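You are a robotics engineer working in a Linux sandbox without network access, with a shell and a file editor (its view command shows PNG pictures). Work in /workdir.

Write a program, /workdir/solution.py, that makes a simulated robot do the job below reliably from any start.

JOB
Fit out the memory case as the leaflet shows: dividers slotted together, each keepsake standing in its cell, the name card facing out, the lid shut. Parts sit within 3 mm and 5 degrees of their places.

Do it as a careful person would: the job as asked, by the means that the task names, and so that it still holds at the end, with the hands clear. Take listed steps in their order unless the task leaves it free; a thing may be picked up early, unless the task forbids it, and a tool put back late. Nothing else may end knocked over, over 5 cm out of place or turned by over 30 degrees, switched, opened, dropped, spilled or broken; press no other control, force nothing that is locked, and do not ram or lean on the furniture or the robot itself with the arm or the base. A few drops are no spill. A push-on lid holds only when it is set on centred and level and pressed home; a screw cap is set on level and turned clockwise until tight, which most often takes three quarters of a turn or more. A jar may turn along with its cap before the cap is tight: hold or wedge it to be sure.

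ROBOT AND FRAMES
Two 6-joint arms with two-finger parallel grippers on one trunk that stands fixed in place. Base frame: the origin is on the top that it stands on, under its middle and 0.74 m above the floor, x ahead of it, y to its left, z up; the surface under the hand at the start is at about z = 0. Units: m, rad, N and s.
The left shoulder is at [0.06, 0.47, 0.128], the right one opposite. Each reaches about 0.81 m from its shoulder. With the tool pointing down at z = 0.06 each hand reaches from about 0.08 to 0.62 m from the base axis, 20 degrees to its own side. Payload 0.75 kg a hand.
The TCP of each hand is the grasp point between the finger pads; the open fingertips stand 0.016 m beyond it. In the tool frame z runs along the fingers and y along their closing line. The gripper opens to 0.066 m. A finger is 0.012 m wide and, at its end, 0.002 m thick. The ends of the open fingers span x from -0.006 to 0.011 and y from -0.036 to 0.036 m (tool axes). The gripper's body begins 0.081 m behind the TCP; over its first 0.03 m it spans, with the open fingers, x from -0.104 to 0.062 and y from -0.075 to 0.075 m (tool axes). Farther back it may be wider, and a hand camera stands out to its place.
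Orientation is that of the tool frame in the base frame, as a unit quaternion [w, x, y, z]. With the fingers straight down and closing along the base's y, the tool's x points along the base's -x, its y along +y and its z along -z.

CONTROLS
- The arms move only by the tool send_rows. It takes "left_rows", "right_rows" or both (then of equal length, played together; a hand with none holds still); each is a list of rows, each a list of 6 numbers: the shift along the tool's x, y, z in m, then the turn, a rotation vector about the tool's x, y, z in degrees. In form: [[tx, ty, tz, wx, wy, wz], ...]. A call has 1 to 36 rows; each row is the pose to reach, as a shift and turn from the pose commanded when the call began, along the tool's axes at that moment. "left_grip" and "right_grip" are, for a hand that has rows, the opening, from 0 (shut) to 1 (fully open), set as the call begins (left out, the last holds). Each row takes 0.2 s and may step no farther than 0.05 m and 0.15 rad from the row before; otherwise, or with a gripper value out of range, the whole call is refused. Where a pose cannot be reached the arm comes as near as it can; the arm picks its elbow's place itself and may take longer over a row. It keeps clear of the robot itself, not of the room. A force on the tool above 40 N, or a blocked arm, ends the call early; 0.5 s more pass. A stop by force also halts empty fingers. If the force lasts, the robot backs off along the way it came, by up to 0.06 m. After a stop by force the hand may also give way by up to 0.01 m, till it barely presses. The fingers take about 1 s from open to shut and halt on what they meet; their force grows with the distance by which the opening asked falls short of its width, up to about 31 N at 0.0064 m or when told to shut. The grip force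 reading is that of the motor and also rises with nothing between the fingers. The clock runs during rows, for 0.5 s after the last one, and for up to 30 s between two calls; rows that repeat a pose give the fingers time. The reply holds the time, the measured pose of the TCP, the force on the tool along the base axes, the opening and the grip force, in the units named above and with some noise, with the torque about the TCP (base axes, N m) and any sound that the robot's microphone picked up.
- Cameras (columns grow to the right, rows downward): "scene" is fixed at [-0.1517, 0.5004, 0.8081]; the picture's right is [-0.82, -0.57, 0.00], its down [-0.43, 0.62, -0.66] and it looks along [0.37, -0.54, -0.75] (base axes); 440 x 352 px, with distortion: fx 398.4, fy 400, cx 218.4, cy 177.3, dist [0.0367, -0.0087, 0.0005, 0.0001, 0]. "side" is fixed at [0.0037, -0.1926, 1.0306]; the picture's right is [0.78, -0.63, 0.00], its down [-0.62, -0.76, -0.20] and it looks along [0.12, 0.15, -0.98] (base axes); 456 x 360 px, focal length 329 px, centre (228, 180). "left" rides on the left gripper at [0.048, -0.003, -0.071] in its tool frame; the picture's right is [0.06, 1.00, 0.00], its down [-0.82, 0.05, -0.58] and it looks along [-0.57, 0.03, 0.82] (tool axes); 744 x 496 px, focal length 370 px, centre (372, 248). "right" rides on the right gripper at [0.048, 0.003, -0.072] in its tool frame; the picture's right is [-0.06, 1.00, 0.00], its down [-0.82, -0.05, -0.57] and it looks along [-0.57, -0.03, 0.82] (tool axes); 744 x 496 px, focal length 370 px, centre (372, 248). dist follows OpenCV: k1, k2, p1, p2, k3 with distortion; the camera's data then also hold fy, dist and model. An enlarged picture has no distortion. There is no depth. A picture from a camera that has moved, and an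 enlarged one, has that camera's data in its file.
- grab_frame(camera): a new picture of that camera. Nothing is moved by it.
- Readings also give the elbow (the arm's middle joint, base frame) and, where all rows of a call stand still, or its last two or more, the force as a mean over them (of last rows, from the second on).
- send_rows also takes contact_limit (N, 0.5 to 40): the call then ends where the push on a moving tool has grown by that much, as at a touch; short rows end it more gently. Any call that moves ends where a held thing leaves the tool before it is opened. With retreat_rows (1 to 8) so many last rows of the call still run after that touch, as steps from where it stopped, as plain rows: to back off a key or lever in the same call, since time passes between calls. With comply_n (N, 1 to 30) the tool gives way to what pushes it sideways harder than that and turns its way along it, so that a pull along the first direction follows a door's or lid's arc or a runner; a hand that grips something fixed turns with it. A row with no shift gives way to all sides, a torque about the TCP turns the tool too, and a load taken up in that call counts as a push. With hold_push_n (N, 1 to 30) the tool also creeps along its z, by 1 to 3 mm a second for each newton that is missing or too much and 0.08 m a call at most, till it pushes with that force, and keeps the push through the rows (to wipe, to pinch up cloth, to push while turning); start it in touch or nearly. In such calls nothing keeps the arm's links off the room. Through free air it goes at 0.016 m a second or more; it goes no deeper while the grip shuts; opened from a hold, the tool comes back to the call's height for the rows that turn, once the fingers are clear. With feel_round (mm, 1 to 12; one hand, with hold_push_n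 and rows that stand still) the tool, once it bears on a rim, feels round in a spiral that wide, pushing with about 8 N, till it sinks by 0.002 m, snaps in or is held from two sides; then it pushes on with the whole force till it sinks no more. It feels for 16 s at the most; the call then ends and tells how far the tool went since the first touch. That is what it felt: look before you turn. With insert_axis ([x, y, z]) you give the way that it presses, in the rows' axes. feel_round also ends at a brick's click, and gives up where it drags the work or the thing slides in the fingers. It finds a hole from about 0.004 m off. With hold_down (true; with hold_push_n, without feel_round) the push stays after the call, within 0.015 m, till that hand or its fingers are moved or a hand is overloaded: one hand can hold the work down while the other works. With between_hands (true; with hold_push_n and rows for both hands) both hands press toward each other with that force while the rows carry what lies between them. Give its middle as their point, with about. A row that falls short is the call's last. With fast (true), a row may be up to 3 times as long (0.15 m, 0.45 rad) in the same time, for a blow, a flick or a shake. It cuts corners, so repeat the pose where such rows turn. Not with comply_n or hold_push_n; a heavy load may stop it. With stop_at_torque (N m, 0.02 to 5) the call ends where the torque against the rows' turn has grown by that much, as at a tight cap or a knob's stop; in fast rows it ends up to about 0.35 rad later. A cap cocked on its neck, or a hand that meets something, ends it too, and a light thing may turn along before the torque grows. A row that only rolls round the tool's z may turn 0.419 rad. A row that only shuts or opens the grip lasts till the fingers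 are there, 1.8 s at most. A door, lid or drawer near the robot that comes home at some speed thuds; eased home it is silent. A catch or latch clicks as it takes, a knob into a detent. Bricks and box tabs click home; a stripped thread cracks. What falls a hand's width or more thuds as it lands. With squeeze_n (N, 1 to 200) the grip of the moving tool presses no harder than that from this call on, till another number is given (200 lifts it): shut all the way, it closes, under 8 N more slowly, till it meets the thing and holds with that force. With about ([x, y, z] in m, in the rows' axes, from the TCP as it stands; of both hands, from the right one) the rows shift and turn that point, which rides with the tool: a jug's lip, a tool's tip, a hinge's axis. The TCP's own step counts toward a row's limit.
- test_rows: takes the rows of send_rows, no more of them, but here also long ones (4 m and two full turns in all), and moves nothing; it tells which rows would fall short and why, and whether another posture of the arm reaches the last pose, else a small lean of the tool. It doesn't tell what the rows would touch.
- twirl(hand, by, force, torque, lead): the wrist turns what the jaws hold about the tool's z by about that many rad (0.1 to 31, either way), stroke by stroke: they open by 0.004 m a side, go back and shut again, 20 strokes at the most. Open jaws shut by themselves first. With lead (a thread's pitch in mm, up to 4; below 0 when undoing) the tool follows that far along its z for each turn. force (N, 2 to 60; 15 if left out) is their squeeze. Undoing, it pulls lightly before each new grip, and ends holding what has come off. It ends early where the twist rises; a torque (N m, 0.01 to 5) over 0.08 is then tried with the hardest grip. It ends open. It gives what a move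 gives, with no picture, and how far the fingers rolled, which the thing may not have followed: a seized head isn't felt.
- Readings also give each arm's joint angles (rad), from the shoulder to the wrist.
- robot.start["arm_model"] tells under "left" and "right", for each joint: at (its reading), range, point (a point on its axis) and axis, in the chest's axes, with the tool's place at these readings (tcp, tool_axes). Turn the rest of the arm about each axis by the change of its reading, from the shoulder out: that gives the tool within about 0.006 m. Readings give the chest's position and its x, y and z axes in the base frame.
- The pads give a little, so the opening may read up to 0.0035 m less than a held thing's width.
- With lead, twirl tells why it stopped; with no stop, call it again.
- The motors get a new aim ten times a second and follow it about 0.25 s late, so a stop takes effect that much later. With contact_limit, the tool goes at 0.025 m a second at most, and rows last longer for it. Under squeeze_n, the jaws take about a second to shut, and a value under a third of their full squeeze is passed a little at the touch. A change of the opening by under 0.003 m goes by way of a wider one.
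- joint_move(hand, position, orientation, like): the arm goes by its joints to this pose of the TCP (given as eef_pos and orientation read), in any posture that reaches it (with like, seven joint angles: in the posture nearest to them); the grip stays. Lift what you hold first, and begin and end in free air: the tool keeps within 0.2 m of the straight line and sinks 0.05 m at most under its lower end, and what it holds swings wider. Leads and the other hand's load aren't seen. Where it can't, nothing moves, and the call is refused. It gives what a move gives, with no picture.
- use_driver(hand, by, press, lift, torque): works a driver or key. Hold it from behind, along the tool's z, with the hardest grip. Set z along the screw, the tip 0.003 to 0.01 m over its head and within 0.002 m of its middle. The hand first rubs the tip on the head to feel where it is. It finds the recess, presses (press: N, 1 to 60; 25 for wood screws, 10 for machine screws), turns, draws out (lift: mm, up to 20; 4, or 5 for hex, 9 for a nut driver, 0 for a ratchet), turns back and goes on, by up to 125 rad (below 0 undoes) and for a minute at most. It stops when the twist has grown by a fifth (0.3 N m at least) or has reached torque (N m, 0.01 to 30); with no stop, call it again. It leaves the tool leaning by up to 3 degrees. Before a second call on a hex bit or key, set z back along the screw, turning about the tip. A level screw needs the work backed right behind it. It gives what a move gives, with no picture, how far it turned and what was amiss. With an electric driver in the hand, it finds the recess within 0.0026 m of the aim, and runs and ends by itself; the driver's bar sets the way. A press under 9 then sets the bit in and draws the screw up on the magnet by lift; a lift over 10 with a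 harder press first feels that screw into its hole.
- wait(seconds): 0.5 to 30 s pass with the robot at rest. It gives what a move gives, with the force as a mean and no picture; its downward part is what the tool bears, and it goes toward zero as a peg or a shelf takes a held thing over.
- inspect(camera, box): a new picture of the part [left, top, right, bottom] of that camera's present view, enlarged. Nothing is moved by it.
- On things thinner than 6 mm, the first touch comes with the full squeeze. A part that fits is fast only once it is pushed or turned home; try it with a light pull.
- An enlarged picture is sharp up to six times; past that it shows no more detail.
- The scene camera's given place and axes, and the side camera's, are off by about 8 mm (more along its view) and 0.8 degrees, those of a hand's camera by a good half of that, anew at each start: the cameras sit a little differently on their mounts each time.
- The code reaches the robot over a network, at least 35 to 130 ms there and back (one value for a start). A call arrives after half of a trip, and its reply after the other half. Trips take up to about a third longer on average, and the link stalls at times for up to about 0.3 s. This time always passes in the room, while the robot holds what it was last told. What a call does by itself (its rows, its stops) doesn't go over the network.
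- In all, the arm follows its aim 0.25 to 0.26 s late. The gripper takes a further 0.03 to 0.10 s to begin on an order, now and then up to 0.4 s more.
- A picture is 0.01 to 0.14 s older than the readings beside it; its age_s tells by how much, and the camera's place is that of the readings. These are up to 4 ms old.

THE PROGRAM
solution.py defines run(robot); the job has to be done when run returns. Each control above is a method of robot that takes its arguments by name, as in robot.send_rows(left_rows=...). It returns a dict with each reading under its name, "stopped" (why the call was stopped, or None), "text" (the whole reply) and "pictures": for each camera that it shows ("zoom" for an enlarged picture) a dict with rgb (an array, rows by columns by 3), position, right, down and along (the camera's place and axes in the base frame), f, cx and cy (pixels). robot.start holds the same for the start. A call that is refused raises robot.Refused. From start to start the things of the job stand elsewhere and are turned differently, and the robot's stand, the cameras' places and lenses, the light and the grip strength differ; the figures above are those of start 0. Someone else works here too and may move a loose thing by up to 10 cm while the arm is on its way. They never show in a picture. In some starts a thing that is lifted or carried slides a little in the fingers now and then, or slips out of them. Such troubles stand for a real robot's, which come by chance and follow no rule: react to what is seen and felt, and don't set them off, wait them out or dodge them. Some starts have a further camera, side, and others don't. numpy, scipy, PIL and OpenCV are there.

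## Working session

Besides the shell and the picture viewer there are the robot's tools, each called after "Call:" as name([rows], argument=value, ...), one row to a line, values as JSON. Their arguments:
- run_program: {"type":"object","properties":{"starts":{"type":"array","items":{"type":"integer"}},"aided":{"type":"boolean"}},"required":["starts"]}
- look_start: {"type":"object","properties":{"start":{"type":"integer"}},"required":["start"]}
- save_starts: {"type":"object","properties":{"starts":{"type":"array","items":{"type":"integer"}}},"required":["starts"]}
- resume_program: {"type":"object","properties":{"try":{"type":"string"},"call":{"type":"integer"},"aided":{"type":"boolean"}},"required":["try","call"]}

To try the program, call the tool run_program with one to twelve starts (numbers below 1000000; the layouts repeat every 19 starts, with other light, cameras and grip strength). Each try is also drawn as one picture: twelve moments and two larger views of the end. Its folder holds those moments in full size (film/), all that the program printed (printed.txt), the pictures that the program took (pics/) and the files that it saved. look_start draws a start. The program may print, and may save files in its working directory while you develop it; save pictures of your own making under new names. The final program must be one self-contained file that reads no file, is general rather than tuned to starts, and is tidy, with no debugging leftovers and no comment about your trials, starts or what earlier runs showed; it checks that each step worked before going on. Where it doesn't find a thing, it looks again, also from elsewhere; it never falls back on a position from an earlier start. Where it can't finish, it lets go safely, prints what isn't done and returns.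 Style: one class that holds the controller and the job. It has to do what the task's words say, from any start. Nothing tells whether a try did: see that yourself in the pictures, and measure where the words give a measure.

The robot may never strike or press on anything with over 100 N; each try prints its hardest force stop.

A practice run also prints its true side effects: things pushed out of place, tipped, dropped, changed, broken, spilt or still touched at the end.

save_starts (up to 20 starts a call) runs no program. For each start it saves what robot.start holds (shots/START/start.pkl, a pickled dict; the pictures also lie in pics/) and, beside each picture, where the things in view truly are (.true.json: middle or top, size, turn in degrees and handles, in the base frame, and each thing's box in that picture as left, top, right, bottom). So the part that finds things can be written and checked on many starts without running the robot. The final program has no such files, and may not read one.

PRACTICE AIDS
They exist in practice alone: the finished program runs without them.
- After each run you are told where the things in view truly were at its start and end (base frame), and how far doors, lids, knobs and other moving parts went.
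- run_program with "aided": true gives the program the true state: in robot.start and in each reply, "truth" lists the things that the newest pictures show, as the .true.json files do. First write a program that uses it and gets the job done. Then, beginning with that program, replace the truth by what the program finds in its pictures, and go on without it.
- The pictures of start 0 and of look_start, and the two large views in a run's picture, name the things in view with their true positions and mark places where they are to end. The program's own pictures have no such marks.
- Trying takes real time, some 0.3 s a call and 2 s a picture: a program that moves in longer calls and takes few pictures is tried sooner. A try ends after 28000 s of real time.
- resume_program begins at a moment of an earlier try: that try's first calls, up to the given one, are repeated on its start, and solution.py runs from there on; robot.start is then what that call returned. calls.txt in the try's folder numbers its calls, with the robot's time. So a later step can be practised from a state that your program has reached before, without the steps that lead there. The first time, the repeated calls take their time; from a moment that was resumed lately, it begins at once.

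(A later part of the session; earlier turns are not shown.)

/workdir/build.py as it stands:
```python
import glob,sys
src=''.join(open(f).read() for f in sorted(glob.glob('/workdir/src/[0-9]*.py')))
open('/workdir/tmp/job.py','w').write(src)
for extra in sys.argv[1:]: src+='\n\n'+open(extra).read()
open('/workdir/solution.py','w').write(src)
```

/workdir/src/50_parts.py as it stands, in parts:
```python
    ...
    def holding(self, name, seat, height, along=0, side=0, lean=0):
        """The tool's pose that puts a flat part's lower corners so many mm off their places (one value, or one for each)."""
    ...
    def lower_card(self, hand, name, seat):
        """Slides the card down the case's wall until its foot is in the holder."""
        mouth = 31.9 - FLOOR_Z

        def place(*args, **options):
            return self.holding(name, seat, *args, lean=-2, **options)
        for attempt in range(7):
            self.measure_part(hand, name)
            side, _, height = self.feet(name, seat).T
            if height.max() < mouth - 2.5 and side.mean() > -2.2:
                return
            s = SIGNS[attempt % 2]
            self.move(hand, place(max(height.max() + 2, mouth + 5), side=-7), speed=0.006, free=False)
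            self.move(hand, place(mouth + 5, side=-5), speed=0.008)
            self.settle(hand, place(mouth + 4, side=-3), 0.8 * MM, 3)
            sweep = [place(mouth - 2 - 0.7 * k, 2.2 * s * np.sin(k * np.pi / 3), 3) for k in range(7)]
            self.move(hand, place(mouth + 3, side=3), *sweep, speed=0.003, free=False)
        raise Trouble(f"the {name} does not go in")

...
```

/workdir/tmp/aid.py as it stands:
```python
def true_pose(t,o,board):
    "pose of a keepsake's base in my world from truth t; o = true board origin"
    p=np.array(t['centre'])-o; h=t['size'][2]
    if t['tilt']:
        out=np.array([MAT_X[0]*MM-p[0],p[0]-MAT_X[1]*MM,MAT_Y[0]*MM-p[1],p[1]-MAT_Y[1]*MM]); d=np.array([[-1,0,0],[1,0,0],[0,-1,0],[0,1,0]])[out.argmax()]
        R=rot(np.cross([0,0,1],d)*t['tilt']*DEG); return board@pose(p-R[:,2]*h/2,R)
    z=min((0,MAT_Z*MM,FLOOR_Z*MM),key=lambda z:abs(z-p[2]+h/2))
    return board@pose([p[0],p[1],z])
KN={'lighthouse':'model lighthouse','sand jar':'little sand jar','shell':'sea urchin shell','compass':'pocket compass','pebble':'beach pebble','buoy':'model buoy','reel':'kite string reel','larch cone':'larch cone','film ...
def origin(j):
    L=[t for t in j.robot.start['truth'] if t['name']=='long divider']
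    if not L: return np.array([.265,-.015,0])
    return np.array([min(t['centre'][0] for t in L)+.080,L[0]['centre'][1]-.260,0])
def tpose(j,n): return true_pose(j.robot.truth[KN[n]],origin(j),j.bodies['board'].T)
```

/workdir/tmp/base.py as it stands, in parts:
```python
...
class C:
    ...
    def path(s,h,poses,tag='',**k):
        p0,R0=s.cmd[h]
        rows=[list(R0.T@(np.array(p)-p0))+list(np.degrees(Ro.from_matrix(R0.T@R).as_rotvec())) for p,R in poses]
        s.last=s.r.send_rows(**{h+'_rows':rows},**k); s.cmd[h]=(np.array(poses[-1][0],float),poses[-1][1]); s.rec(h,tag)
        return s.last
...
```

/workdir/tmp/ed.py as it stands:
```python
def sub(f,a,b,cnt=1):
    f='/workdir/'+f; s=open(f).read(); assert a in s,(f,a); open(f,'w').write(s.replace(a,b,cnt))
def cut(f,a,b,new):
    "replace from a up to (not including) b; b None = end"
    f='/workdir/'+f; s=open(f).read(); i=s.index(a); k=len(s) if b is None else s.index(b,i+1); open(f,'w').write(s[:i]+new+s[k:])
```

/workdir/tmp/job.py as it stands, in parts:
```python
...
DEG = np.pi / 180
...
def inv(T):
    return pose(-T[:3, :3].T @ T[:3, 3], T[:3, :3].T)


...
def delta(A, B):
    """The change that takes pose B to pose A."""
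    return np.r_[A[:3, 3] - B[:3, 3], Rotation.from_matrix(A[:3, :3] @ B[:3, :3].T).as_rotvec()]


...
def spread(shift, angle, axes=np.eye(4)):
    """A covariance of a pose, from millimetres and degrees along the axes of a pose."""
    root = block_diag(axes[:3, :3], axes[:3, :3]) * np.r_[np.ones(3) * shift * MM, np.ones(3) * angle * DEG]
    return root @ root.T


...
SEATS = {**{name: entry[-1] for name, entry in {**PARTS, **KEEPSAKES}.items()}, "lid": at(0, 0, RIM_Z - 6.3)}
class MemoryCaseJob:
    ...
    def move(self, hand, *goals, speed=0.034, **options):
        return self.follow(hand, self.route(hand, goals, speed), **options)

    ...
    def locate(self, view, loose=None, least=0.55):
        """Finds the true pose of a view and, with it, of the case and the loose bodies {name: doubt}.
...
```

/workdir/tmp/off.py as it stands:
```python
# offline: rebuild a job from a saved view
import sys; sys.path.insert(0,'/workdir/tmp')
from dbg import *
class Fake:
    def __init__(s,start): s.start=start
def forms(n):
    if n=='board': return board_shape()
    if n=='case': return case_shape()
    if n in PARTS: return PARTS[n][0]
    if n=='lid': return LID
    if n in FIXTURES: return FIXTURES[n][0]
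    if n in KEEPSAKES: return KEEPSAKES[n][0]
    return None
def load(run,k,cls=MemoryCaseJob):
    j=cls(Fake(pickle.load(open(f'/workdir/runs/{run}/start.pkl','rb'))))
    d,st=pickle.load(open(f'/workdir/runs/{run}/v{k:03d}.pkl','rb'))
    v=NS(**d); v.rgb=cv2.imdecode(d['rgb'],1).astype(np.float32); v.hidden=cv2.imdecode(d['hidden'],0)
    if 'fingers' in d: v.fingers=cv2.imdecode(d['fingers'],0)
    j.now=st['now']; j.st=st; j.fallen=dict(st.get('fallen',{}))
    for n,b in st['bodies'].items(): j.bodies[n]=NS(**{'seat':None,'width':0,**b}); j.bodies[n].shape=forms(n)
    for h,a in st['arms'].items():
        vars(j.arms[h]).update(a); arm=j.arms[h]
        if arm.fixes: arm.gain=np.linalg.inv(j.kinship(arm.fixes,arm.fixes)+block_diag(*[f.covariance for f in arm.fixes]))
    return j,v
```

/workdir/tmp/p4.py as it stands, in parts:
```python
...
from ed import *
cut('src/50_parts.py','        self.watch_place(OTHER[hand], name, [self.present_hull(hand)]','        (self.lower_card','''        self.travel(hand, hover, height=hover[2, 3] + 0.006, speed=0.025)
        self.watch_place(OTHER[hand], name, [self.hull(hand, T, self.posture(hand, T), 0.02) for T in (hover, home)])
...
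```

Call:
run_program(starts=[8,13], aided=true)

```text
start 8: the program ran to its end; ended at 704 s after 463 calls; force stops 0; side effects: none; picture: runs/021_start8/film.png
truly, at the start (base frame, m): long divider middle [0.185, 0.245, 0.021], turned -90.0 degrees; short divider middle [0.185, -0.245, 0.021], turned -90.0 degrees; long divider middle [0.232, 0.245, 0.021], turned -90.0 degrees; short divider middle [0.232, -0.245, 0.021], turned -90.0 degrees; model lighthouse middle [0.142, -0.292, 0.019], turned -172.0 degrees; little sand jar middle [0.503, -0.32, 0.016], turned 9.0 degrees; sea urchin shell middle [0.388, 0.07, 0.017], turned 16.0 degrees; pocket compass middle [0.275, -0.354, 0.013], turned 98.0 degrees; beach pebble middle [0.119, 0.053, 0.01], turned 15.0 degrees; model buoy middle [0.391, -0.186, 0.021], turned 88.0 degrees; kite string reel middle [0.41, -0.246, 0.019], turned 14.0 degrees; larch cone middle [0.406, -0.373, 0.022], turned 125.0 degrees; green-topped film tub middle [0.438, -0.038, 0.021], turned 0.0 degrees; glazed lid middle [0.358, 0.25, 0.021], turned -90.0 degrees; seaside name card middle [0.285, -0.21, 0.022], turned -90.0 degrees; memory case middle [0.262, -0.015, 0.028], turned -90.0 degrees
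truly, at the end (base frame, m): long divider middle [0.24, -0.014, 0.026], turned -90.0 degrees; short divider middle [0.266, -0.051, 0.026], turned 180.0 degrees; long divider middle [0.292, -0.014, 0.026], turned -90.0 degrees; short divider middle [0.266, 0.021, 0.026], turned 180.0 degrees; model lighthouse middle [0.318, 0.057, 0.027], turned -48.0 degrees; little sand jar middle [0.318, -0.015, 0.027], turned -6.0 degrees; sea urchin shell middle [0.318, -0.086, 0.022], turned -77.0 degrees; pocket compass middle [0.266, 0.056, 0.018], turned 68.0 degrees; beach pebble middle [0.265, -0.015, 0.021], turned -30.0 degrees; model buoy middle [0.265, -0.087, 0.026], turned 43.0 degrees; kite string reel middle [0.213, 0.056, 0.024], turned -10.0 degrees; larch cone middle [0.214, -0.017, 0.027], turned 110.0 degrees; green-topped film tub middle [0.214, -0.087, 0.026], turned 45.0 degrees; glazed lid middle [0.266, -0.015, 0.059], turned -90.0 degrees; seaside name card middle [0.18, -0.014, 0.028], turned -90.0 degrees; pink twine spool middle [0.625, -0.55, 0.025], turned 90.0 degrees
147.3, 2.58, 1.0] tilt 0 off 360.9 ([-0.3, -0.0, 0.0], 'tilt', 0) 
   grasp right 26.1 of 30.2 13.9 [ 0.66 -0.45  0.17  0.06 -0.02  0.05] pitch 0 call 327
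   put [ 0.7 -0.3 -0.6] tilt 0 26.1 [0.9, 2.7, 6.7] call 337
   sight v91 moved 1.2 [1921.98, 2.3, 1.0] tilt 0 off 1.6 ([-0.3, -0.2, 0.0], 'tilt', 0) 
larch cone call 341 t 533.4
   sight v92 moved 0.2 [1413.6, 2.41, 1.0] tilt 0 off 406.4 ([0.1, -0.2, 0.0], 'tilt', 0) 
   sight v93 moved 0.1 [1358.27, 2.35, 1.0] tilt 0 off 406.4 ([-0.0, -0.2, 0.0], 'tilt', 0) 
   grasp right 28.7 of 30.0 12.7 [-0.23  0.1  -0.56  0.05 -0.13  0.17] pitch 0 call 350
   put [ 0.6 -1.5 -0.9] tilt 0 28.7 [0.5, -0.5, 4.1] call 370
   sight v95 moved 1.9 [1311.06, 2.23, 1.0] tilt 0 off 1.7 ([0.1, 0.2, 0.0], 'tilt', 0) 
film tub call 374 t 574.4
   sight v96 moved 0.7 [2292.29, 2.6, 1.0] tilt 0 off 230.4 ([-0.1, 0.6, 0.0], 'tilt', 0) 
   sight v97 moved 0.2 [2144.96, 2.39, 1.0] tilt 0 off 230.7 ([-0.2, 0.6, 0.0], 'tilt', 0) 
   grasp right 30.2 of 32.4 12.9 [ 1.73  1.56  0.67  0.04 -0.17 -0.03] pitch 0 call 387
   put [ 0.4 -0.5 -0.8] tilt 1 30.2 [-1.5, -2.8, 6.0] call 404
   sight v99 moved 1.2 [2244.68, 2.53, 1.0] tilt 0 off 1.4 ([-0.3, -0.2, 0.0], 'tilt', 0) 
name card call 408 t 616.5
   sight v100 moved 0.2 [27. 27.] tilt 0 off 221.6  
   sight v101 moved 0.1 [31. 31.] tilt 0 off 221.7  
   grasp right 1.0 of 2.0 21.2 [-0.38 -0.14 -0.92 -0.2  -0.08  0.22] pitch 0 call 418
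      change [ 1.  -0.2 -0.3  0.1  0.  -0. ]       [[0.8, -3.9, 44.7], [1.0, -3.9, 44.0]] [46. 53.] c 423 v 103
      change [ 1.2 -1.3 -1.5 -1.7 -0.   0. ]       [[1.9, -0.9, 16.3], [1.9, -1.0, 14.7]] [28. 34.] c 429 v 105
       [[0.2, -0.5, -0.3], [0.2, -0.5, -0.3]] [22. 28.] c 433 v 106
lid call 433 t 652.9
   spot v107 left  [('lid', ([-0.2, -0.1, 0.1], 'tilt', 0))]
   sight v107 moved inf [ 65. 222.] tilt 0 off 287.0 ([-0.2, -0.1, 0.1], 'tilt', 0) 
   sight v108 moved 0.9 [234. 235.] tilt 0 off 286.6 ([0.3, 0.4, -0.3], 'tilt', 0) 
   sight v109 moved 0.2 [249. 249.] tilt 0 off 286.6 ([0.4, 0.4, -0.3], 'tilt', 0) 
   grasp left 21.2 of 22.0 20.2 [-0.05 -0.15  0.3  -0.09 -0.02  0.04] pitch 0 call 446
       [[2.1, 0.2, 17.4], [0.9, 0.2, 18.1], [2.1, 1.0, 19.2], [0.9, 1.0, 19.9]] [212. 232.] c 450 v 110
       [[1.4, 0.7, -0.7], [0.7, 0.7, -0.3], [1.4, 1.2, -0.5], [0.7, 1.2, -0.1]] [177. 191.] c 457 v 111
       [[1.2, 0.5, -0.6], [0.9, 0.5, -0.2], [1.2, 0.7, -0.4], [0.9, 0.7, -0.0]] [230. 252.] c 461 v 112
calls 463 views 112 robot time 703.7 real 1098

start 13: the program ran to its end; ended at 738 s after 462 calls; force stops 0; side effects: none; picture: runs/021_start13/film.png
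truly, at the start (base frame, m): long divider middle [0.185, 0.245, 0.021], turned -90.0 degrees; short divider middle [0.185, -0.245, 0.021], turned -90.0 degrees; long divider middle [0.232, 0.245, 0.021], turned -90.0 degrees; short divider middle [0.232, -0.245, 0.021], turned -90.0 degrees; model lighthouse middle [0.1, -0.155, 0.016], turned 146.0 degrees; little sand jar middle [0.41, -0.052, 0.022], turned -98.0 degrees; sea urchin shell middle [0.401, -0.115, 0.017], turned 80.0 degrees; pocket compass middle [0.06, -0.254, 0.007], turned -20.0 degrees; beach pebble middle [0.411, -0.295, 0.016], turned -146.0 degrees; model buoy middle [0.403, -0.216, 0.021], turned 63.0 degrees; kite string reel middle [0.523, -0.246, 0.013], turned -115.0 degrees; larch cone middle [0.394, -0.4, 0.018], turned -81.0 degrees; green-topped film tub middle [0.109, -0.012, 0.015], turned 98.0 degrees; glazed lid middle [0.358, 0.25, 0.021], turned -90.0 degrees; seaside name card middle [0.285, -0.21, 0.022], turned -90.0 degrees; memory case middle [0.262, -0.015, 0.028], turned -90.0 degrees
truly, at the end (base frame, m): long divider middle [0.239, -0.015, 0.026], turned -90.0 degrees; short divider middle [0.265, -0.051, 0.026], turned -179.0 degrees; long divider middle [0.291, -0.015, 0.026], turned -90.0 degrees; short divider middle [0.265, 0.021, 0.026], turned 180.0 degrees; model lighthouse middle [0.32, 0.057, 0.027], turned 56.0 degrees; little sand jar middle [0.319, -0.015, 0.027], turned -144.0 degrees; sea urchin shell middle [0.318, -0.087, 0.022], turned 35.0 degrees; pocket compass middle [0.265, 0.056, 0.018], turned -111.0 degrees; beach pebble middle [0.266, -0.016, 0.021], turned -161.0 degrees; model buoy middle [0.266, -0.088, 0.026], turned 18.0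 degrees; kite string reel middle [0.214, 0.056, 0.024], turned -55.0 degrees; larch cone middle [0.214, -0.015, 0.027], turned -141.0 degrees; green-topped film tub middle [0.213, -0.087, 0.026], turned 53.0 degrees; glazed lid middle [0.267, -0.016, 0.059], turned -90.0 degrees; seaside name card middle [0.18, -0.015, 0.028], turned -90.0 degrees; folded cream baby top middle [0.403, 0.736, 0.034], turned -89.0 degrees
.9, 0.0], 'tilt', 0) 
larch cone call 345 t 550.2
   sight v95 moved 2.6 [1221.28, 2.1, 1.0] tilt 35 off 416.7 ([-0.6, -0.6, 0.1], 'tilt', 36) 
   sight v96 moved 1.8 [1231.71, 2.06, 1.0] tilt 29 off 418.2 ([-0.4, 1.1, 0.9], 'tilt', 36) 
   grasp right 28.4 of 30.0 13.4 [ 0.13  0.17  0.89  0.39 -0.1  -0.11] pitch 0 call 355
   put [ 1.1 -0.2 -0. ] tilt 0 28.8 [0.7, 2.7, 7.4] call 365
   sight v98 moved 2.4 [1302.57, 2.18, 1.0] tilt 0 off 2.4 ([0.1, 0.4, 0.0], 'tilt', 0) 
   sight v99 moved 0.2 [1274.35, 2.16, 1.0] tilt 0 off 2.3 ([0.2, 0.5, 0.0], 'tilt', 0) 
   sight v100 moved 0.4 [1256.54, 2.15, 1.0] tilt 0 off 2.8 ([-0.2, 0.7, 0.0], 'tilt', 0) 
   grasp left 28.4 of 30.0 14.5 [-0.1  -0.42 -0.83 -0.04 -0.08 -0.12] pitch 0 call 380
   put [0.9 0.4 0. ] tilt 0 28.4 [0.4, -0.4, 4.9] call 389
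   sight v102 moved 0.7 [1261.14, 2.14, 1.0] tilt 0 off 0.9 ([-0.2, 0.4, 0.0], 'tilt', 0) 
film tub call 393 t 632.9
   sight v103 moved 0.5 [2017.61, 2.23, 1.0] tilt 0 off 128.8 ([-0.2, 0.1, 0.0], 'tilt', 0) 
   sight v104 moved 0.3 [1951.21, 2.14, 1.0] tilt 0 off 128.8 ([-0.0, 0.2, 0.0], 'tilt', 0) 
   grasp right 29.9 of 32.4 12.8 [-0.14 -0.35 -0.76 -0.42 -0.11 -0.07] pitch 0 call 401
   put [ 0.4  0.6 -0.2] tilt 1 29.9 [-1.3, -3.0, 4.5] call 410
   sight v106 moved 0.4 [2288.44, 2.53, 1.0] tilt 0 off 0.7 ([-1.0, -0.3, 0.0], 'tilt', 0) 
name card call 414 t 663.5
   sight v107 moved 0.2 [25. 25.] tilt 0 off 221.7  
   sight v108 moved 0.1 [28. 28.] tilt 0 off 221.7  
   grasp right 1.1 of 2.0 21.6 [ 0.3  -0.15 -0.07 -0.16 -0.29 -0.18] pitch 0 call 422
      change [-0.1 -0.5 -0.4  0.4  0.  -0. ]       [[1.0, -2.7, 43.4], [0.6, -2.7, 43.0]] [46. 55.] c 427 v 110
      change [-0.1 -0.1 -0.6 -1.8 -0.1 -0. ]       [[1.1, 0.1, 16.1], [1.1, 0.0, 14.4]] [30. 44.] c 433 v 112
       [[0.3, -0.3, 0.0], [0.1, -0.3, 0.0]] [12. 18.] c 437 v 113
lid call 437 t 696.4
   sight v114 moved 0.5 [257. 257.] tilt 0 off 283.2 ([0.3, 0.2, -0.4], 'tilt', 0) 
   sight v115 moved 0.1 [232. 232.] tilt 0 off 283.1 ([0.4, 0.2, -0.4], 'tilt', 0) 
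   grasp left 21.2 of 22.0 21.2 [ 0.23  0.09  0.34 -0.11  0.19  0.12] pitch 0 call 445
       [[-0.2, 1.4, 20.0], [1.0, 1.4, 21.4], [-0.2, 0.5, 20.0], [1.0, 0.5, 21.3]] [247. 262.] c 449 v 116
       [[1.4, -0.7, -0.3], [1.7, -0.7, -0.0], [1.4, -1.0, -0.3], [1.7, -1.0, -0.0]] [249. 256.] c 456 v 117
       [[1.4, -0.8, -0.4], [1.7, -0.8, -0.1], [1.4, -1.0, -0.3], [1.7, -1.0, -0.0]] [274. 278.] c 460 v 118
calls 462 views 118 robot time 737.8 real 1168
```

```bash
cd /workdir && ls runs/021_start8 | grep -v "^v[0-9]" ; grep -n -i -E "mishap|early|NOT SEEN|UNLOC|inf |sound|\[call" runs/021_start*/printed.txt | cut -c1-220; sed -n 1,60p runs/021_start8/printed.txt | cut -c1-170
```

```text
calls.txt
film
film.png
log.pkl
pics
printed.txt
solution.py
start.pkl
runs/021_start8/printed.txt:56:   sight v65 moved 0.9 [1165.35, 1.98, 1.0] tilt 0 off 358.6 ([-0.3, 1.4, 0.0], 'tilt', 0) UNLOCATED
runs/021_start8/printed.txt:116:   sight v107 moved inf [ 65. 222.] tilt 0 off 287.0 ([-0.2, -0.1, 0.1], 'tilt', 0) 
   spot v3 left  [('lid', ([-0.1, 0.2, -0.0], 'tilt', 0)), ('shell', ([-0.9, -0.1, 0.0], 'tilt', 0)), ('pebble', ([-3.0, 0.7, 0.0], 'tilt', 0)), ('film tub', ([-0.8, 0.4,
   spot v4 right  [('compass', ([-0.2, 0.6, 0.0], 'tilt', 0)), ('buoy', ([-0.1, -0.0, 0.0], 'tilt', 0))]
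   spot v7 right  [('lighthouse', ([-0.5, -0.0, -0.4], 'tilt', 27)), ('reel', ([-0.8, -0.3, 0.0], 'tilt', 0)), ('larch cone', ([0.3, -0.2, 0.0], 'tilt', 0))]
   spot v8 right  []
   spot v9 right  []
   spot v10 right  []
   spot v11 left  []
   spot v12 left  []
   spot v13 left  []
   spot v14 left  []
   spot v15 left  []
   spot v16 right  [('sand jar', ([-0.1, 0.5, 0.0], 'tilt', 0))]
far long divider call 28 t 70.5
   sight v17 moved 0.3 [64. 64.] tilt 0 off 267.0  
   sight v18 moved 0.1 [76. 77.] tilt 0 off 267.1  
   grasp left 3.3 of 4.0 21.2 [ 0.32 -0.02  0.71  0.15  0.01 -0.07] pitch 0 call 35
      change [-0.7  0.  -0.1 -0.  -0.  -0.2]       [[0.9, 1.8, 44.0], [-1.0, 1.8, 46.0]] [138. 162.] c 40 v 20
      change [-0.3  0.2  0.4 -4.2 -0.   0.3]       [[-0.5, -0.4, 32.2], [-1.5, -0.8, 19.6]] [131. 148.] c 44 v 22
      change [ 0.4 -0.8 -0.3 -1.1 -0.1 -0.1]       [[-0.0, -1.0, 19.3], [-0.1, -1.0, 16.1]] [118. 140.] c 51 v 24
      change [ 0.1 -1.1  0.1 -0.1 -0.1 -0.2]       [[-0.3, -0.6, -0.5], [0.1, -0.6, -0.1]] [70. 81.] c 54 v 26
       [[-0.0, -0.3, -0.3], [0.4, -0.3, -0.2]] [ 98. 100.] c 58 v 27
near long divider call 58 t 111.8
   sight v28 moved 0.2 [121. 122.] tilt 0 off 266.8  
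   sight v29 moved 0.1 [142. 144.] tilt 0 off 266.8  
   grasp left 3.3 of 4.0 20.9 [-0.1   0.19 -0.3   0.16 -0.19 -0.1 ] pitch 0 call 67
      change [-1.  -0.  -0.2 -0.  -0.   0.1]       [[2.6, 3.6, 41.5], [0.3, 3.5, 45.2]] [124. 136.] c 72 v 31
      change [ 0.4  0.2  0.  -2.   0.  -0.2]       [[1.7, -0.5, 32.1], [3.5, -0.5, 26.6]] [154. 163.] c 76 v 33
      change [-0.  -0.5  0.1 -1.4 -0.   0.3]       [[0.5, -0.3, 20.9], [-0.5, -0.4, 15.8]] [143. 154.] c 83 v 35
      change [ 0.2 -0.9 -0.   0.1  0.  -0.2]       [[0.7, -0.7, -0.2], [1.1, -0.7, -0.5]] [91. 95.] c 86 v 37
       [[0.7, -0.8, 0.2], [0.9, -0.8, -0.1]] [145. 148.] c 90 v 38
left short divider call 90 t 154.0
   sight v39 moved 0.0 [86. 86.] tilt 0 off 267.0  
   sight v40 moved 0.1 [58. 58.] tilt 0 off 267.1  
   grasp right 3.3 of 4.0 20.8 [-0.23 -0.08 -0.29 -0.02 -0.03 -0.06] pitch 0 call 101
      change [ 0.5 -0.2  0.  -0.2 -0.  -0.3]       [[2.2, 3.9, 45.0], [2.6, 3.9, 45.7]] [116. 133.] c 106 v 42
      change [ 0.1  0.1  0.3  0.  -0.  -0. ]       [[0.6, 0.6, 30.1], [1.1, 0.6, 30.5]] [126. 132.] c 112 v 44
      change [-0.   0.9 -2.1  1.  -0.  -0.1]       [[-1.5, 0.8, 8.3], [-0.9, 0.8, 11.0]] [90. 91.] c 119 v 46
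      change [ 0.7  0.2  1.1 -0.4  0.2 -0.2]       [[-0.6, 0.0, -0.5], [-0.4, 0.0, -0.9]] [54. 54.] c 122 v 48
       [[-0.5, 0.8, -0.2], [-1.1, 0.8, -0.1]] [89. 89.] c 126 v 49
right short divider call 126 t 205.2
   sight v50 moved 0.1 [52. 52.] tilt 0 off 209.3  
   sight v51 moved 0.1 [58. 58.] tilt 0 off 209.2  
   grasp right 3.4 of 4.0 20.9 [-0.03 -0.58  0.18 -0.08  0.02  0.09] pitch 0 call 137
      change [ 0.4  0.1  0.  -0.2  0.1 -0.2]       [[4.3, 1.6, 44.3], [2.9, 1.6, 44.3]] [62. 68.] c 142 v 53
      change [ 0.1  0.3 -0.3 -0.2 -0.  -0. ]       [[1.6, 0.9, 29.8], [1.6, 0.9, 29.8]] [70. 75.] c 148 v 55
      change [-0.2  1.  -0.1 -0.   0.1  0. ]       [[-0.8, 0.9, 6.3], [-0.1, 0.9, 6.3]] [56. 57.] c 155 v 57
      change [ 0.3  1.9 -0.1  0.1 -0.   0.1]       [[-0.4, 1.6, -0.9], [-0.1, 1.6, -0.9]] [33. 33.] c 158 v 59
       [[-0.5, 0.9, -0.1], [-0.7, 0.9, -0.0]] [56. 57.] c 162 v 60
lighthouse call 162 t 257.1
   sight v61 moved 1.1 [930.89, 1.75, 1.0] tilt 26 off 387.1 ([0.2, 0.1, -0.1], 'tilt', 26) 
   sight v62 moved 0.1 [884.25, 1.69, 1.0] tilt 26 off 387.1 ([0.2, 0.0, -0.1], 'tilt', 26) 
   grasp right 20.7 of 20.8 12.1 [-0.26 -0.16 -0.52 -0.1  -0.23  0.07] pitch 0 call 172
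   put [-0.1  0.2  3. ] tilt 3 20.2 [-1.0, -0.4, 8.3] call 181
   sight v64 moved 0.7 [714.55, 1.35, 1.0] tilt 0 off 0.9 ([-0.5, 0.8, 0.0], 'tilt', 0) 
sand jar call 185 t 298.0
   sight v65 moved 0.9 [1165.35, 1.98, 1.0] tilt 0 off 358.6 ([-0.3, 1.4, 0.0], 'tilt', 0) UNLOCATED
   sight v66 moved 1.3 [1185.76, 2.05, 1.0] tilt 0 off 358.3 ([1.0, 1.8, 0.0], 'tilt', 0) 
   grasp right 26.2 of 26.4 13.0 [-0.44  1.48  1.61  0.47 -0.27  0.06] pitch 0 call 196
   put [ 0.7 -0.3  0.7] tilt 1 26.2 [0.6, 0.5, 5.6] call 205
   sight v68 moved 0.6 [1185.63, 2.03, 1.0] tilt 0 off 0.7 ([-0.1, 0.6, 0.0], 'tilt', 0) 
```

```bash
cd /workdir && sed -n '/^lighthouse/,/^larch/p' runs/021_start13/printed.txt | cut -c1-150; python3 - <<'EOF'
import pickle
f,log=pickle.load(open('/workdir/runs/021_start13/log.pkl','rb'))
last={}
for n,k,a,r in log:
    for t in r.get('truth',[]):
        if t['name'] in('model lighthouse','memory case','little sand jar','glazed lid'):
            c=tuple(t['centre'])
            if last.get(t['name'])!=c: print(n,t['name'],c,t['yaw'],t['tilt']); last[t['name']]=c
print(t)
EOF
```

```text
lighthouse call 151 t 234.2
   sight v59 moved 0.5 [907.92, 1.68, 1.0] tilt 0 off 303.1 ([-0.1, 0.3, 0.0], 'tilt', 0) 
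   sight v60 moved 0.1 [921.56, 1.72, 1.0] tilt 0 off 303.2 ([0.0, 0.3, 0.0], 'tilt', 0) 
   grasp right 21.2 of 20.8 13.0 [ 0.34 -0.32 -0.5  -0.07 -0.04 -0.  ] pitch 0 call 159
   put [0.1 0.6 0.4] tilt 3 21.2 [2.6, 4.9, 0.1] call 167
   sight v62 moved 1.6 [842.68, 1.56, 1.0] tilt 0 off 1.6 ([0.3, -0.5, 0.0], 'tilt', 0) 
sand jar call 171 t 267.5
   sight v63 moved 1.4 [1473.82, 2.47, 1.0] tilt 0 off 100.2 ([-0.3, -0.1, 0.0], 'tilt', 0) 
   sight v64 moved 0.1 [1504.32, 2.54, 1.0] tilt 0 off 100.2 ([-0.3, -0.1, 0.0], 'tilt', 0) 
   grasp right 25.9 of 26.4 12.8 [0.06 0.66 0.04 0.11 0.   0.08] pitch 0 call 178
   put [ 1.   0.1 -0.2] tilt 0 25.9 [0.6, 0.4, 4.1] call 186
   sight v66 moved 1.2 [1113.4, 1.87, 1.0] tilt 0 off 1.3 ([-0.3, -0.5, 0.0], 'tilt', 0) 
shell call 190 t 292.6
   sight v67 moved 0.5 [2326.44, 2.89, 1.0] tilt 0 off 88.6 ([-0.2, -0.0, 0.0], 'tilt', 0) 
   sight v68 moved 0.1 [2270.95, 2.89, 1.0] tilt 0 off 88.7 ([-0.3, -0.0, 0.0], 'tilt', 0) 
   grasp right 33.5 of 34.6 12.9 [ 1.58 -0.22  2.1   0.1  -0.2   0.07] pitch 0 call 200
   put [ 0.1  0.1 -0.9] tilt 0 33.5 [-0.3, -1.1, 4.8] call 209
   sight v70 moved 0.2 [2308.79, 2.85, 1.0] tilt 0 off 0.3 ([-0.4, 0.1, 0.0], 'tilt', 0) 
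compass call 213 t 320.8
   sight v71 moved 1.4 [977.71, 1.05, 1.0] tilt 0 off 371.3 ([-0.2, -0.6, 0.0], 'tilt', 0) 
   sight v72 moved 0.3 [1045.58, 1.13, 1.0] tilt 0 off 371.8 ([0.0, -0.5, 0.0], 'tilt', 0) 
   grasp right 33.8 of 34.6 13.5 [-0.05 -0.37 -1.12 -0.03  0.06  0.03] pitch 0 call 222
   put [ 0.7 -0.5  0.8] tilt 0 33.5 [5.7, 12.2, 3.3] call 229
   sight v74 moved 2.3 [1571.29, 1.68, 1.0] tilt 0 off 2.6 ([-0.4, 0.4, 0.0], 'tilt', 0) 
   sight v75 moved 0.1 [529.9, 0.57, 1.0] tilt 0 off 2.6 ([-0.4, 0.3, 0.0], 'tilt', 0) 
   sight v76 moved 0.0 [560.08, 0.61, 1.0] tilt 0 off 2.5 ([-0.4, 0.4, 0.0], 'tilt', 0) 
   grasp left 33.5 of 34.6 13.2 [-1.38 -0.81  0.08  0.02  0.05 -0.04] pitch 0 call 246
   put [ 0.5 -0.4  0.1] tilt 0 33.5 [0.9, 0.2, 4.5] call 254
   sight v78 moved 0.2 [565.71, 0.61, 1.0] tilt 0 off 0.5 ([-0.4, -0.2, 0.0], 'tilt', 0) 
pebble call 258 t 408.6
   sight v79 moved 0.3 [2488.42, 2.99, 1.0] tilt 0 off 316.1 ([-0.3, -0.3, 0.0], 'tilt', 0) 
   sight v80 moved 0.0 [2440.42, 2.99, 1.0] tilt 0 off 316.1 ([-0.3, -0.3, 0.0], 'tilt', 0) 
   grasp right 34.6 of 35.4 13.0 [-0.5   0.16 -0.83  0.06  0.12 -0.17] pitch 0 call 267
   put [ 0.8 -0.2 -0.7] tilt 0 34.6 [0.8, 4.6, 6.9] call 278
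   sight v82 moved 2.6 [2419.53, 2.88, 1.0] tilt 0 off 2.6 ([0.1, -0.0, 0.0], 'tilt', 0) 
   sight v83 moved 0.1 [2213.58, 2.68, 1.0] tilt 0 off 2.6 ([0.0, 0.1, 0.0], 'tilt', 0) 
   sight v84 moved 0.2 [2197.5, 2.7, 1.0] tilt 0 off 2.7 ([-0.1, 0.2, 0.0], 'tilt', 0) 
   grasp left 34.6 of 35.4 13.0 [-0.05 -0.36  0.11  0.11  0.05 -0.04] pitch 0 call 296
   put [ 0.5 -0.2 -0.2] tilt 0 34.6 [0.0, 0.7, 5.0] call 303
   sight v86 moved 1.1 [2189.54, 2.63, 1.0] tilt 0 off 1.0 ([-0.5, -0.8, 0.0], 'tilt', 0) 
buoy call 307 t 492.1
   sight v87 moved 0.1 [1730.63, 2.57, 1.0] tilt 0 off 189.3 ([-0.1, -0.0, 0.0], 'tilt', 0) 
   sight v88 moved 0.1 [1695.39, 2.57, 1.0] tilt 0 off 189.5 ([-0.1, 0.0, 0.0], 'tilt', 0) 
   grasp right 29.5 of 31.0 13.8 [-0.52  0.4  -0.47 -0.05  0.13  0.04] pitch 0 call 315
   put [-0.4 -1.1  0. ] tilt 0 29.5 [-4.6, -8.5, 4.4] call 321
   sight v90 moved 0.8 [1618.76, 2.38, 1.0] tilt 0 off 0.5 ([-0.6, 0.2, 0.0], 'tilt', 0) 
reel call 325 t 518.8
   sight v91 moved 0.6 [1974.57, 2.16, 1.0] tilt 0 off 433.5 ([-0.0, -0.1, 0.0], 'tilt', 0) 
   sight v92 moved 0.1 [1996.0, 2.2, 1.0] tilt 0 off 433.4 ([0.0, -0.2, 0.0], 'tilt', 0) 
   grasp right 25.9 of 30.2 14.0 [-0.11 -0.16 -0.64  0.04  0.19 -0.28] pitch 14 call 333
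   put [ 0.6 -0.5 -0.3] tilt 0 25.9 [-1.2, -1.8, 4.5] call 341
   sight v94 moved 1.2 [1706.95, 1.9, 0.99] tilt 0 off 1.6 ([1.6, -0.9, 0.0], 'tilt', 0) 
larch cone call 345 t 550.2
1 model lighthouse (0.1, -0.155, 0.016) 146.0 0
1 little sand jar (0.41, -0.052, 0.022) -98.0 0
1 glazed lid (0.358, 0.25, 0.021) -90.0 0
1 memory case (0.262, -0.015, 0.028) -90.0 0
33 memory case (0.262, -0.016, 0.028) -90.0 0
159 model lighthouse (0.101, -0.155, 0.015) 146.0 0
160 model lighthouse (0.101, -0.153, 0.031) 146.0 1
161 model lighthouse (0.318, 0.057, 0.08) 57.0 3
162 model lighthouse (0.318, 0.057, 0.081) 57.0 3
163 model lighthouse (0.318, 0.057, 0.062) 56.0 3
165 model lighthouse (0.319, 0.056, 0.027) 56.0 3
166 model lighthouse (0.319, 0.056, 0.031) 56.0 3
167 model lighthouse (0.319, 0.056, 0.028) 56.0 3
168 model lighthouse (0.319, 0.056, 0.027) 56.0 0
178 little sand jar (0.409, -0.051, 0.021) -99.0 0
179 little sand jar (0.41, -0.05, 0.037) -99.0 1
180 little sand jar (0.318, -0.016, 0.086) -143.0 0
182 little sand jar (0.317, -0.017, 0.061) -144.0 0
183 little sand jar (0.317, -0.017, 0.028) -144.0 1
184 little sand jar (0.317, -0.015, 0.031) -144.0 0
185 little sand jar (0.318, -0.016, 0.029) -144.0 0
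186 little sand jar (0.318, -0.016, 0.027) -144.0 0
229 model lighthouse (0.319, 0.057, 0.027) 56.0 0
230 model lighthouse (0.319, 0.058, 0.027) 56.0 0
230 little sand jar (0.318, -0.014, 0.027) -144.0 0
230 memory case (0.263, -0.014, 0.028) -90.0 0
294 little sand jar (0.319, -0.014, 0.027) -144.0 0
322 memory case (0.263, -0.015, 0.028) -90.0 0
411 model lighthouse (0.319, 0.057, 0.027) 56.0 0
411 little sand jar (0.318, -0.015, 0.027) -144.0 0
411 memory case (0.263, -0.016, 0.028) -90.0 0
446 glazed lid (0.357, 0.249, 0.032) -90.0 0
447 glazed lid (0.265, -0.014, 0.079) -90.0 0
448 glazed lid (0.265, -0.015, 0.08) -90.0 0
450 glazed lid (0.261, -0.018, 0.074) -90.0 2
451 glazed lid (0.262, -0.019, 0.074) -90.0 2
452 glazed lid (0.262, -0.018, 0.075) -90.0 3
453 glazed lid (0.264, -0.019, 0.075) -90.0 2
454 little sand jar (0.318, -0.015, 0.026) -144.0 0
454 glazed lid (0.263, -0.018, 0.065) -90.0 2
455 model lighthouse (0.32, 0.057, 0.027) 56.0 0
455 little sand jar (0.319, -0.015, 0.027) -144.0 0
455 glazed lid (0.267, -0.016, 0.059) -90.0 0
455 memory case (0.263, -0.015, 0.028) -90.0 0
{'name': 'folded cream baby top', 'centre': [0.403, 0.736, 0.034], 'size': [0.163, 0.178, 0.02], 'yaw': -89.0, 'tilt': 0, 'foot_top_z': [0.022, 0.046]}
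```

```bash
cd /workdir && cat > tmp/ev.py <<'EOF'
# end errors from the aided truth in log.pkl: usage ev.py runs...
import pickle,sys,numpy as np,re
CELL={'model lighthouse':(52,72),'little sand jar':(52,0),'sea urchin shell':(52,-72),'pocket compass':(0,72),'beach pebble':(0,0),'model buoy':(0,-72),'kite string reel':(-52,72),'larch cone':(-52,0),'green-topped film tub':(-52,-72),'glazed lid':(0,0),'seaside name card':(-85.7,0)}
for run in sys.argv[1:]:
    f,log=pickle.load(open(f'{run}/log.pkl','rb')); last={}
    for n,k,a,r in log:
        for t in r.get('truth',[]): last[t['name']]=t
    if 'memory case' not in last: continue
    c=np.array(last['memory case']['centre'][:2])*1000+[2.7,0]
    e={n:np.linalg.norm(np.array(last[n]['centre'][:2])*1000-c-CELL[n]) for n in CELL if n in last}
    txt=open(f'{run}/printed.txt').read()
    print(run.split('/')[-1],' '.join(f'{v:.1f}'+(f"/t{last[n]['tilt']}" if last[n]['tilt'] else '') for n,v in e.items()),'lidz',last['glazed lid']['centre'][2],'| grasps',txt.count('grasp '),'mishaps',len(re.findall('Mishap|Trying',txt)))
EOF
python3 tmp/ev.py runs/017_* runs/019_* runs/021_*
```

```text
017_start10 1.3/t3 1.3/t3 1.6/t3 1.0/t3 1.3/t3 1.0/t3 2.5/t3 3.4/t3 3.4/t3 336.3 1.4/t3 lidz 0.021 | grasps 17 mishaps 3
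017_start4 1.2 0.7 1.7 2.0 1.7 0.3 0.7 1.0 2.0 1.0 0.0 lidz 0.059 | grasps 16 mishaps 0
017_start5 1.3 1.3 1.6 1.2 1.0 1.0 0.7 1.2 0.3 1.6 1.0/t4 lidz 0.059 | grasps 16 mishaps 1
017_start7 1.0 0.3 1.0 1.0 1.2 1.0 2.4 2.3 1.0 279.7 1.0 lidz 0.021 | grasps 15 mishaps 3
017_start8 377.4/t90 357.7 171.1 412.1 161.3 160.3 361.9 407.3 229.4 279.7 222.4 lidz 0.021 | grasps 5 mishaps 3
017_start9 1.0 0.3 0.3 2.0 0.7 0.7 2.0 1.7 1.7 1.6 0.0/t3 lidz 0.059 | grasps 17 mishaps 3
019_start13 298.9 110.8 99.1 369.1 326.7 200.4 438.0 437.6/t40 123.2 275.5 233.7 lidz 0.021 | grasps 3 mishaps 3
019_start14 2.4 0.7 1.0 1.3 0.3 1.3 1.6 1.3 0.3 1.6 1.0 lidz 0.059 | grasps 17 mishaps 0
021_start13 2.3 1.3 0.3 1.2 1.0 1.0 1.0 0.3 0.7 1.6 0.0/t2 lidz 0.059 | grasps 18 mishaps 0
021_start8 0.3 0.3 1.0 1.0 0.7 0.7 1.2 2.0 0.3 0.3 1.0 lidz 0.059 | grasps 16 mishaps 0
```

```bash
cd /workdir && cat > tmp/t31.py <<'EOF'
import sys; sys.path.insert(0,'/workdir/tmp')
from off import *
for run in sys.argv[1:]:
    for f in sorted(glob.glob(f'/workdir/runs/{run}/v*.pkl'))[-16:]:
        d,st=pickle.load(open(f,'rb'))
        b=st['bodies'].get('name card')
        if b and b.get('seat') is not None:
            T=inv(st['bodies']['case']['T'])@b['T']; break
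        last=f
    else: continue
    k=int(last[-7:-4]); j,v=load(run,k); c=j.bodies['name card']; c.T=j.bodies['case'].T@SEATS['name card']
    j.locate(v,{'name card':spread([.6,.7,.7],[.3,3,.3],c.T)}); e=delta(inv(j.bodies['case'].T)@c.T,SEATS['name card'])
    f,log=pickle.load(open(f'/workdir/runs/{run}/log.pkl','rb')); h=[(n,t['centre'],t['tilt']) for n,_,a,r in log for t in r.get('truth',[]) if t['name']=='seaside name card' and n>v.call-6][:7]
    print(run,k,v.camera,(e[:3]*1000).round(1),(e[3:]/DEG).round(1),v.support['name card'],h,[t['size'] for t in j.robot.start['truth'] if 'card' in t['name']][:1])
EOF
python3 tmp/t31.py 017_start4 017_start5 017_start9 019_start14 021_start13 021_start8
```

```text
017_start4 101 left [ 0.3  0.4 -0.4] [-0.   0.7  0.2] [25. 27.] [(378, [0.18, -0.013, 0.041], 2), (379, [0.18, -0.013, 0.041], 2), (380, [0.18, -0.014, 0.028], 0), (381, [0.18, -0.014, 0.028], 0), (382, [0.18, -0.014, 0.028], 0), (383, [0.18, -0.014, 0.028], 0), (384, [0.18, -0.014, 0.028], 0)] [[0.05, 0.002, 0.032]]
017_start5 101 left [ 0.  0. -0.] [0. 0. 0.] [0. 0.] [(377, [0.18, -0.013, 0.028], 4), (378, [0.18, -0.013, 0.028], 4), (379, [0.18, -0.013, 0.028], 4), (380, [0.18, -0.013, 0.028], 4), (381, [0.18, -0.013, 0.028], 4), (382, [0.18, -0.013, 0.028], 4), (383, [0.18, -0.013, 0.028], 4)] [[0.05, 0.002, 0.032]]
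017_start9 101 left [ 0.  -0.1  0.1] [-0.   0.2  0. ] [14. 27.] [(438, [0.171, -0.015, 0.069], 2), (439, [0.174, -0.015, 0.052], 2), (440, [0.175, -0.016, 0.052], 2), (441, [0.179, -0.014, 0.043], 1), (442, [0.179, -0.014, 0.043], 1), (443, [0.179, -0.014, 0.043], 1), (444, [0.178, -0.016, 0.028], 3)] [[0.05, 0.002, 0.032]]
019_start14 104 left [ 0.3 -0.   0.2] [ 0.   0.1 -0.1] [28. 28.] [(428, [0.18, -0.013, 0.045], 2), (429, [0.18, -0.013, 0.045], 2), (430, [0.179, -0.013, 0.028], 0), (431, [0.179, -0.013, 0.028], 0), (432, [0.179, -0.013, 0.028], 0), (433, [0.179, -0.013, 0.028], 0), (434, [0.179, -0.013, 0.028], 0)] [[0.05, 0.002, 0.032]]
021_start13 113 left [ 0.2  0.  -0. ] [-0.   1.3  0.1] [ 5. 10.] [(432, [0.18, -0.014, 0.043], 2), (433, [0.18, -0.014, 0.043], 2), (434, [0.18, -0.015, 0.028], 2), (435, [0.18, -0.015, 0.028], 2), (436, [0.18, -0.015, 0.028], 2), (437, [0.18, -0.015, 0.028], 2), (438, [0.18, -0.015, 0.028], 2)] [[0.05, 0.002, 0.032]]
021_start8 106 left [ 0.1 -0.4 -0.3] [ 0.  -0.3  0. ] [21. 27.] [(428, [0.18, -0.014, 0.044], 2), (429, [0.18, -0.014, 0.044], 2), (430, [0.18, -0.014, 0.028], 0), (431, [0.18, -0.014, 0.028], 0), (432, [0.18, -0.014, 0.028], 0), (433, [0.18, -0.014, 0.028], 0), (434, [0.18, -0.014, 0.028], 0)] [[0.05, 0.002, 0.032]]
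```

```bash
cd /workdir && python3 - <<'EOF'
import sys; sys.path.insert(0,'/workdir/tmp')
from ed import *
sub('src/50_parts.py','''side.mean() > -2.2:
                return
''','''side.mean() > -2.2:
                self.move(hand, self.holding(name, seat, height.mean(), side=1.5), speed=0.001, free=False)
                return
''')
sub('src/50_parts.py','until its foot is in the holder.','until its foot is in the holder, and sets it upright there.')
EOF
python3 build.py tmp/dev.py tmp/aid.py tmp/e7.py; cp -r src tmp/src_bak5
```

```text
(no output)
```

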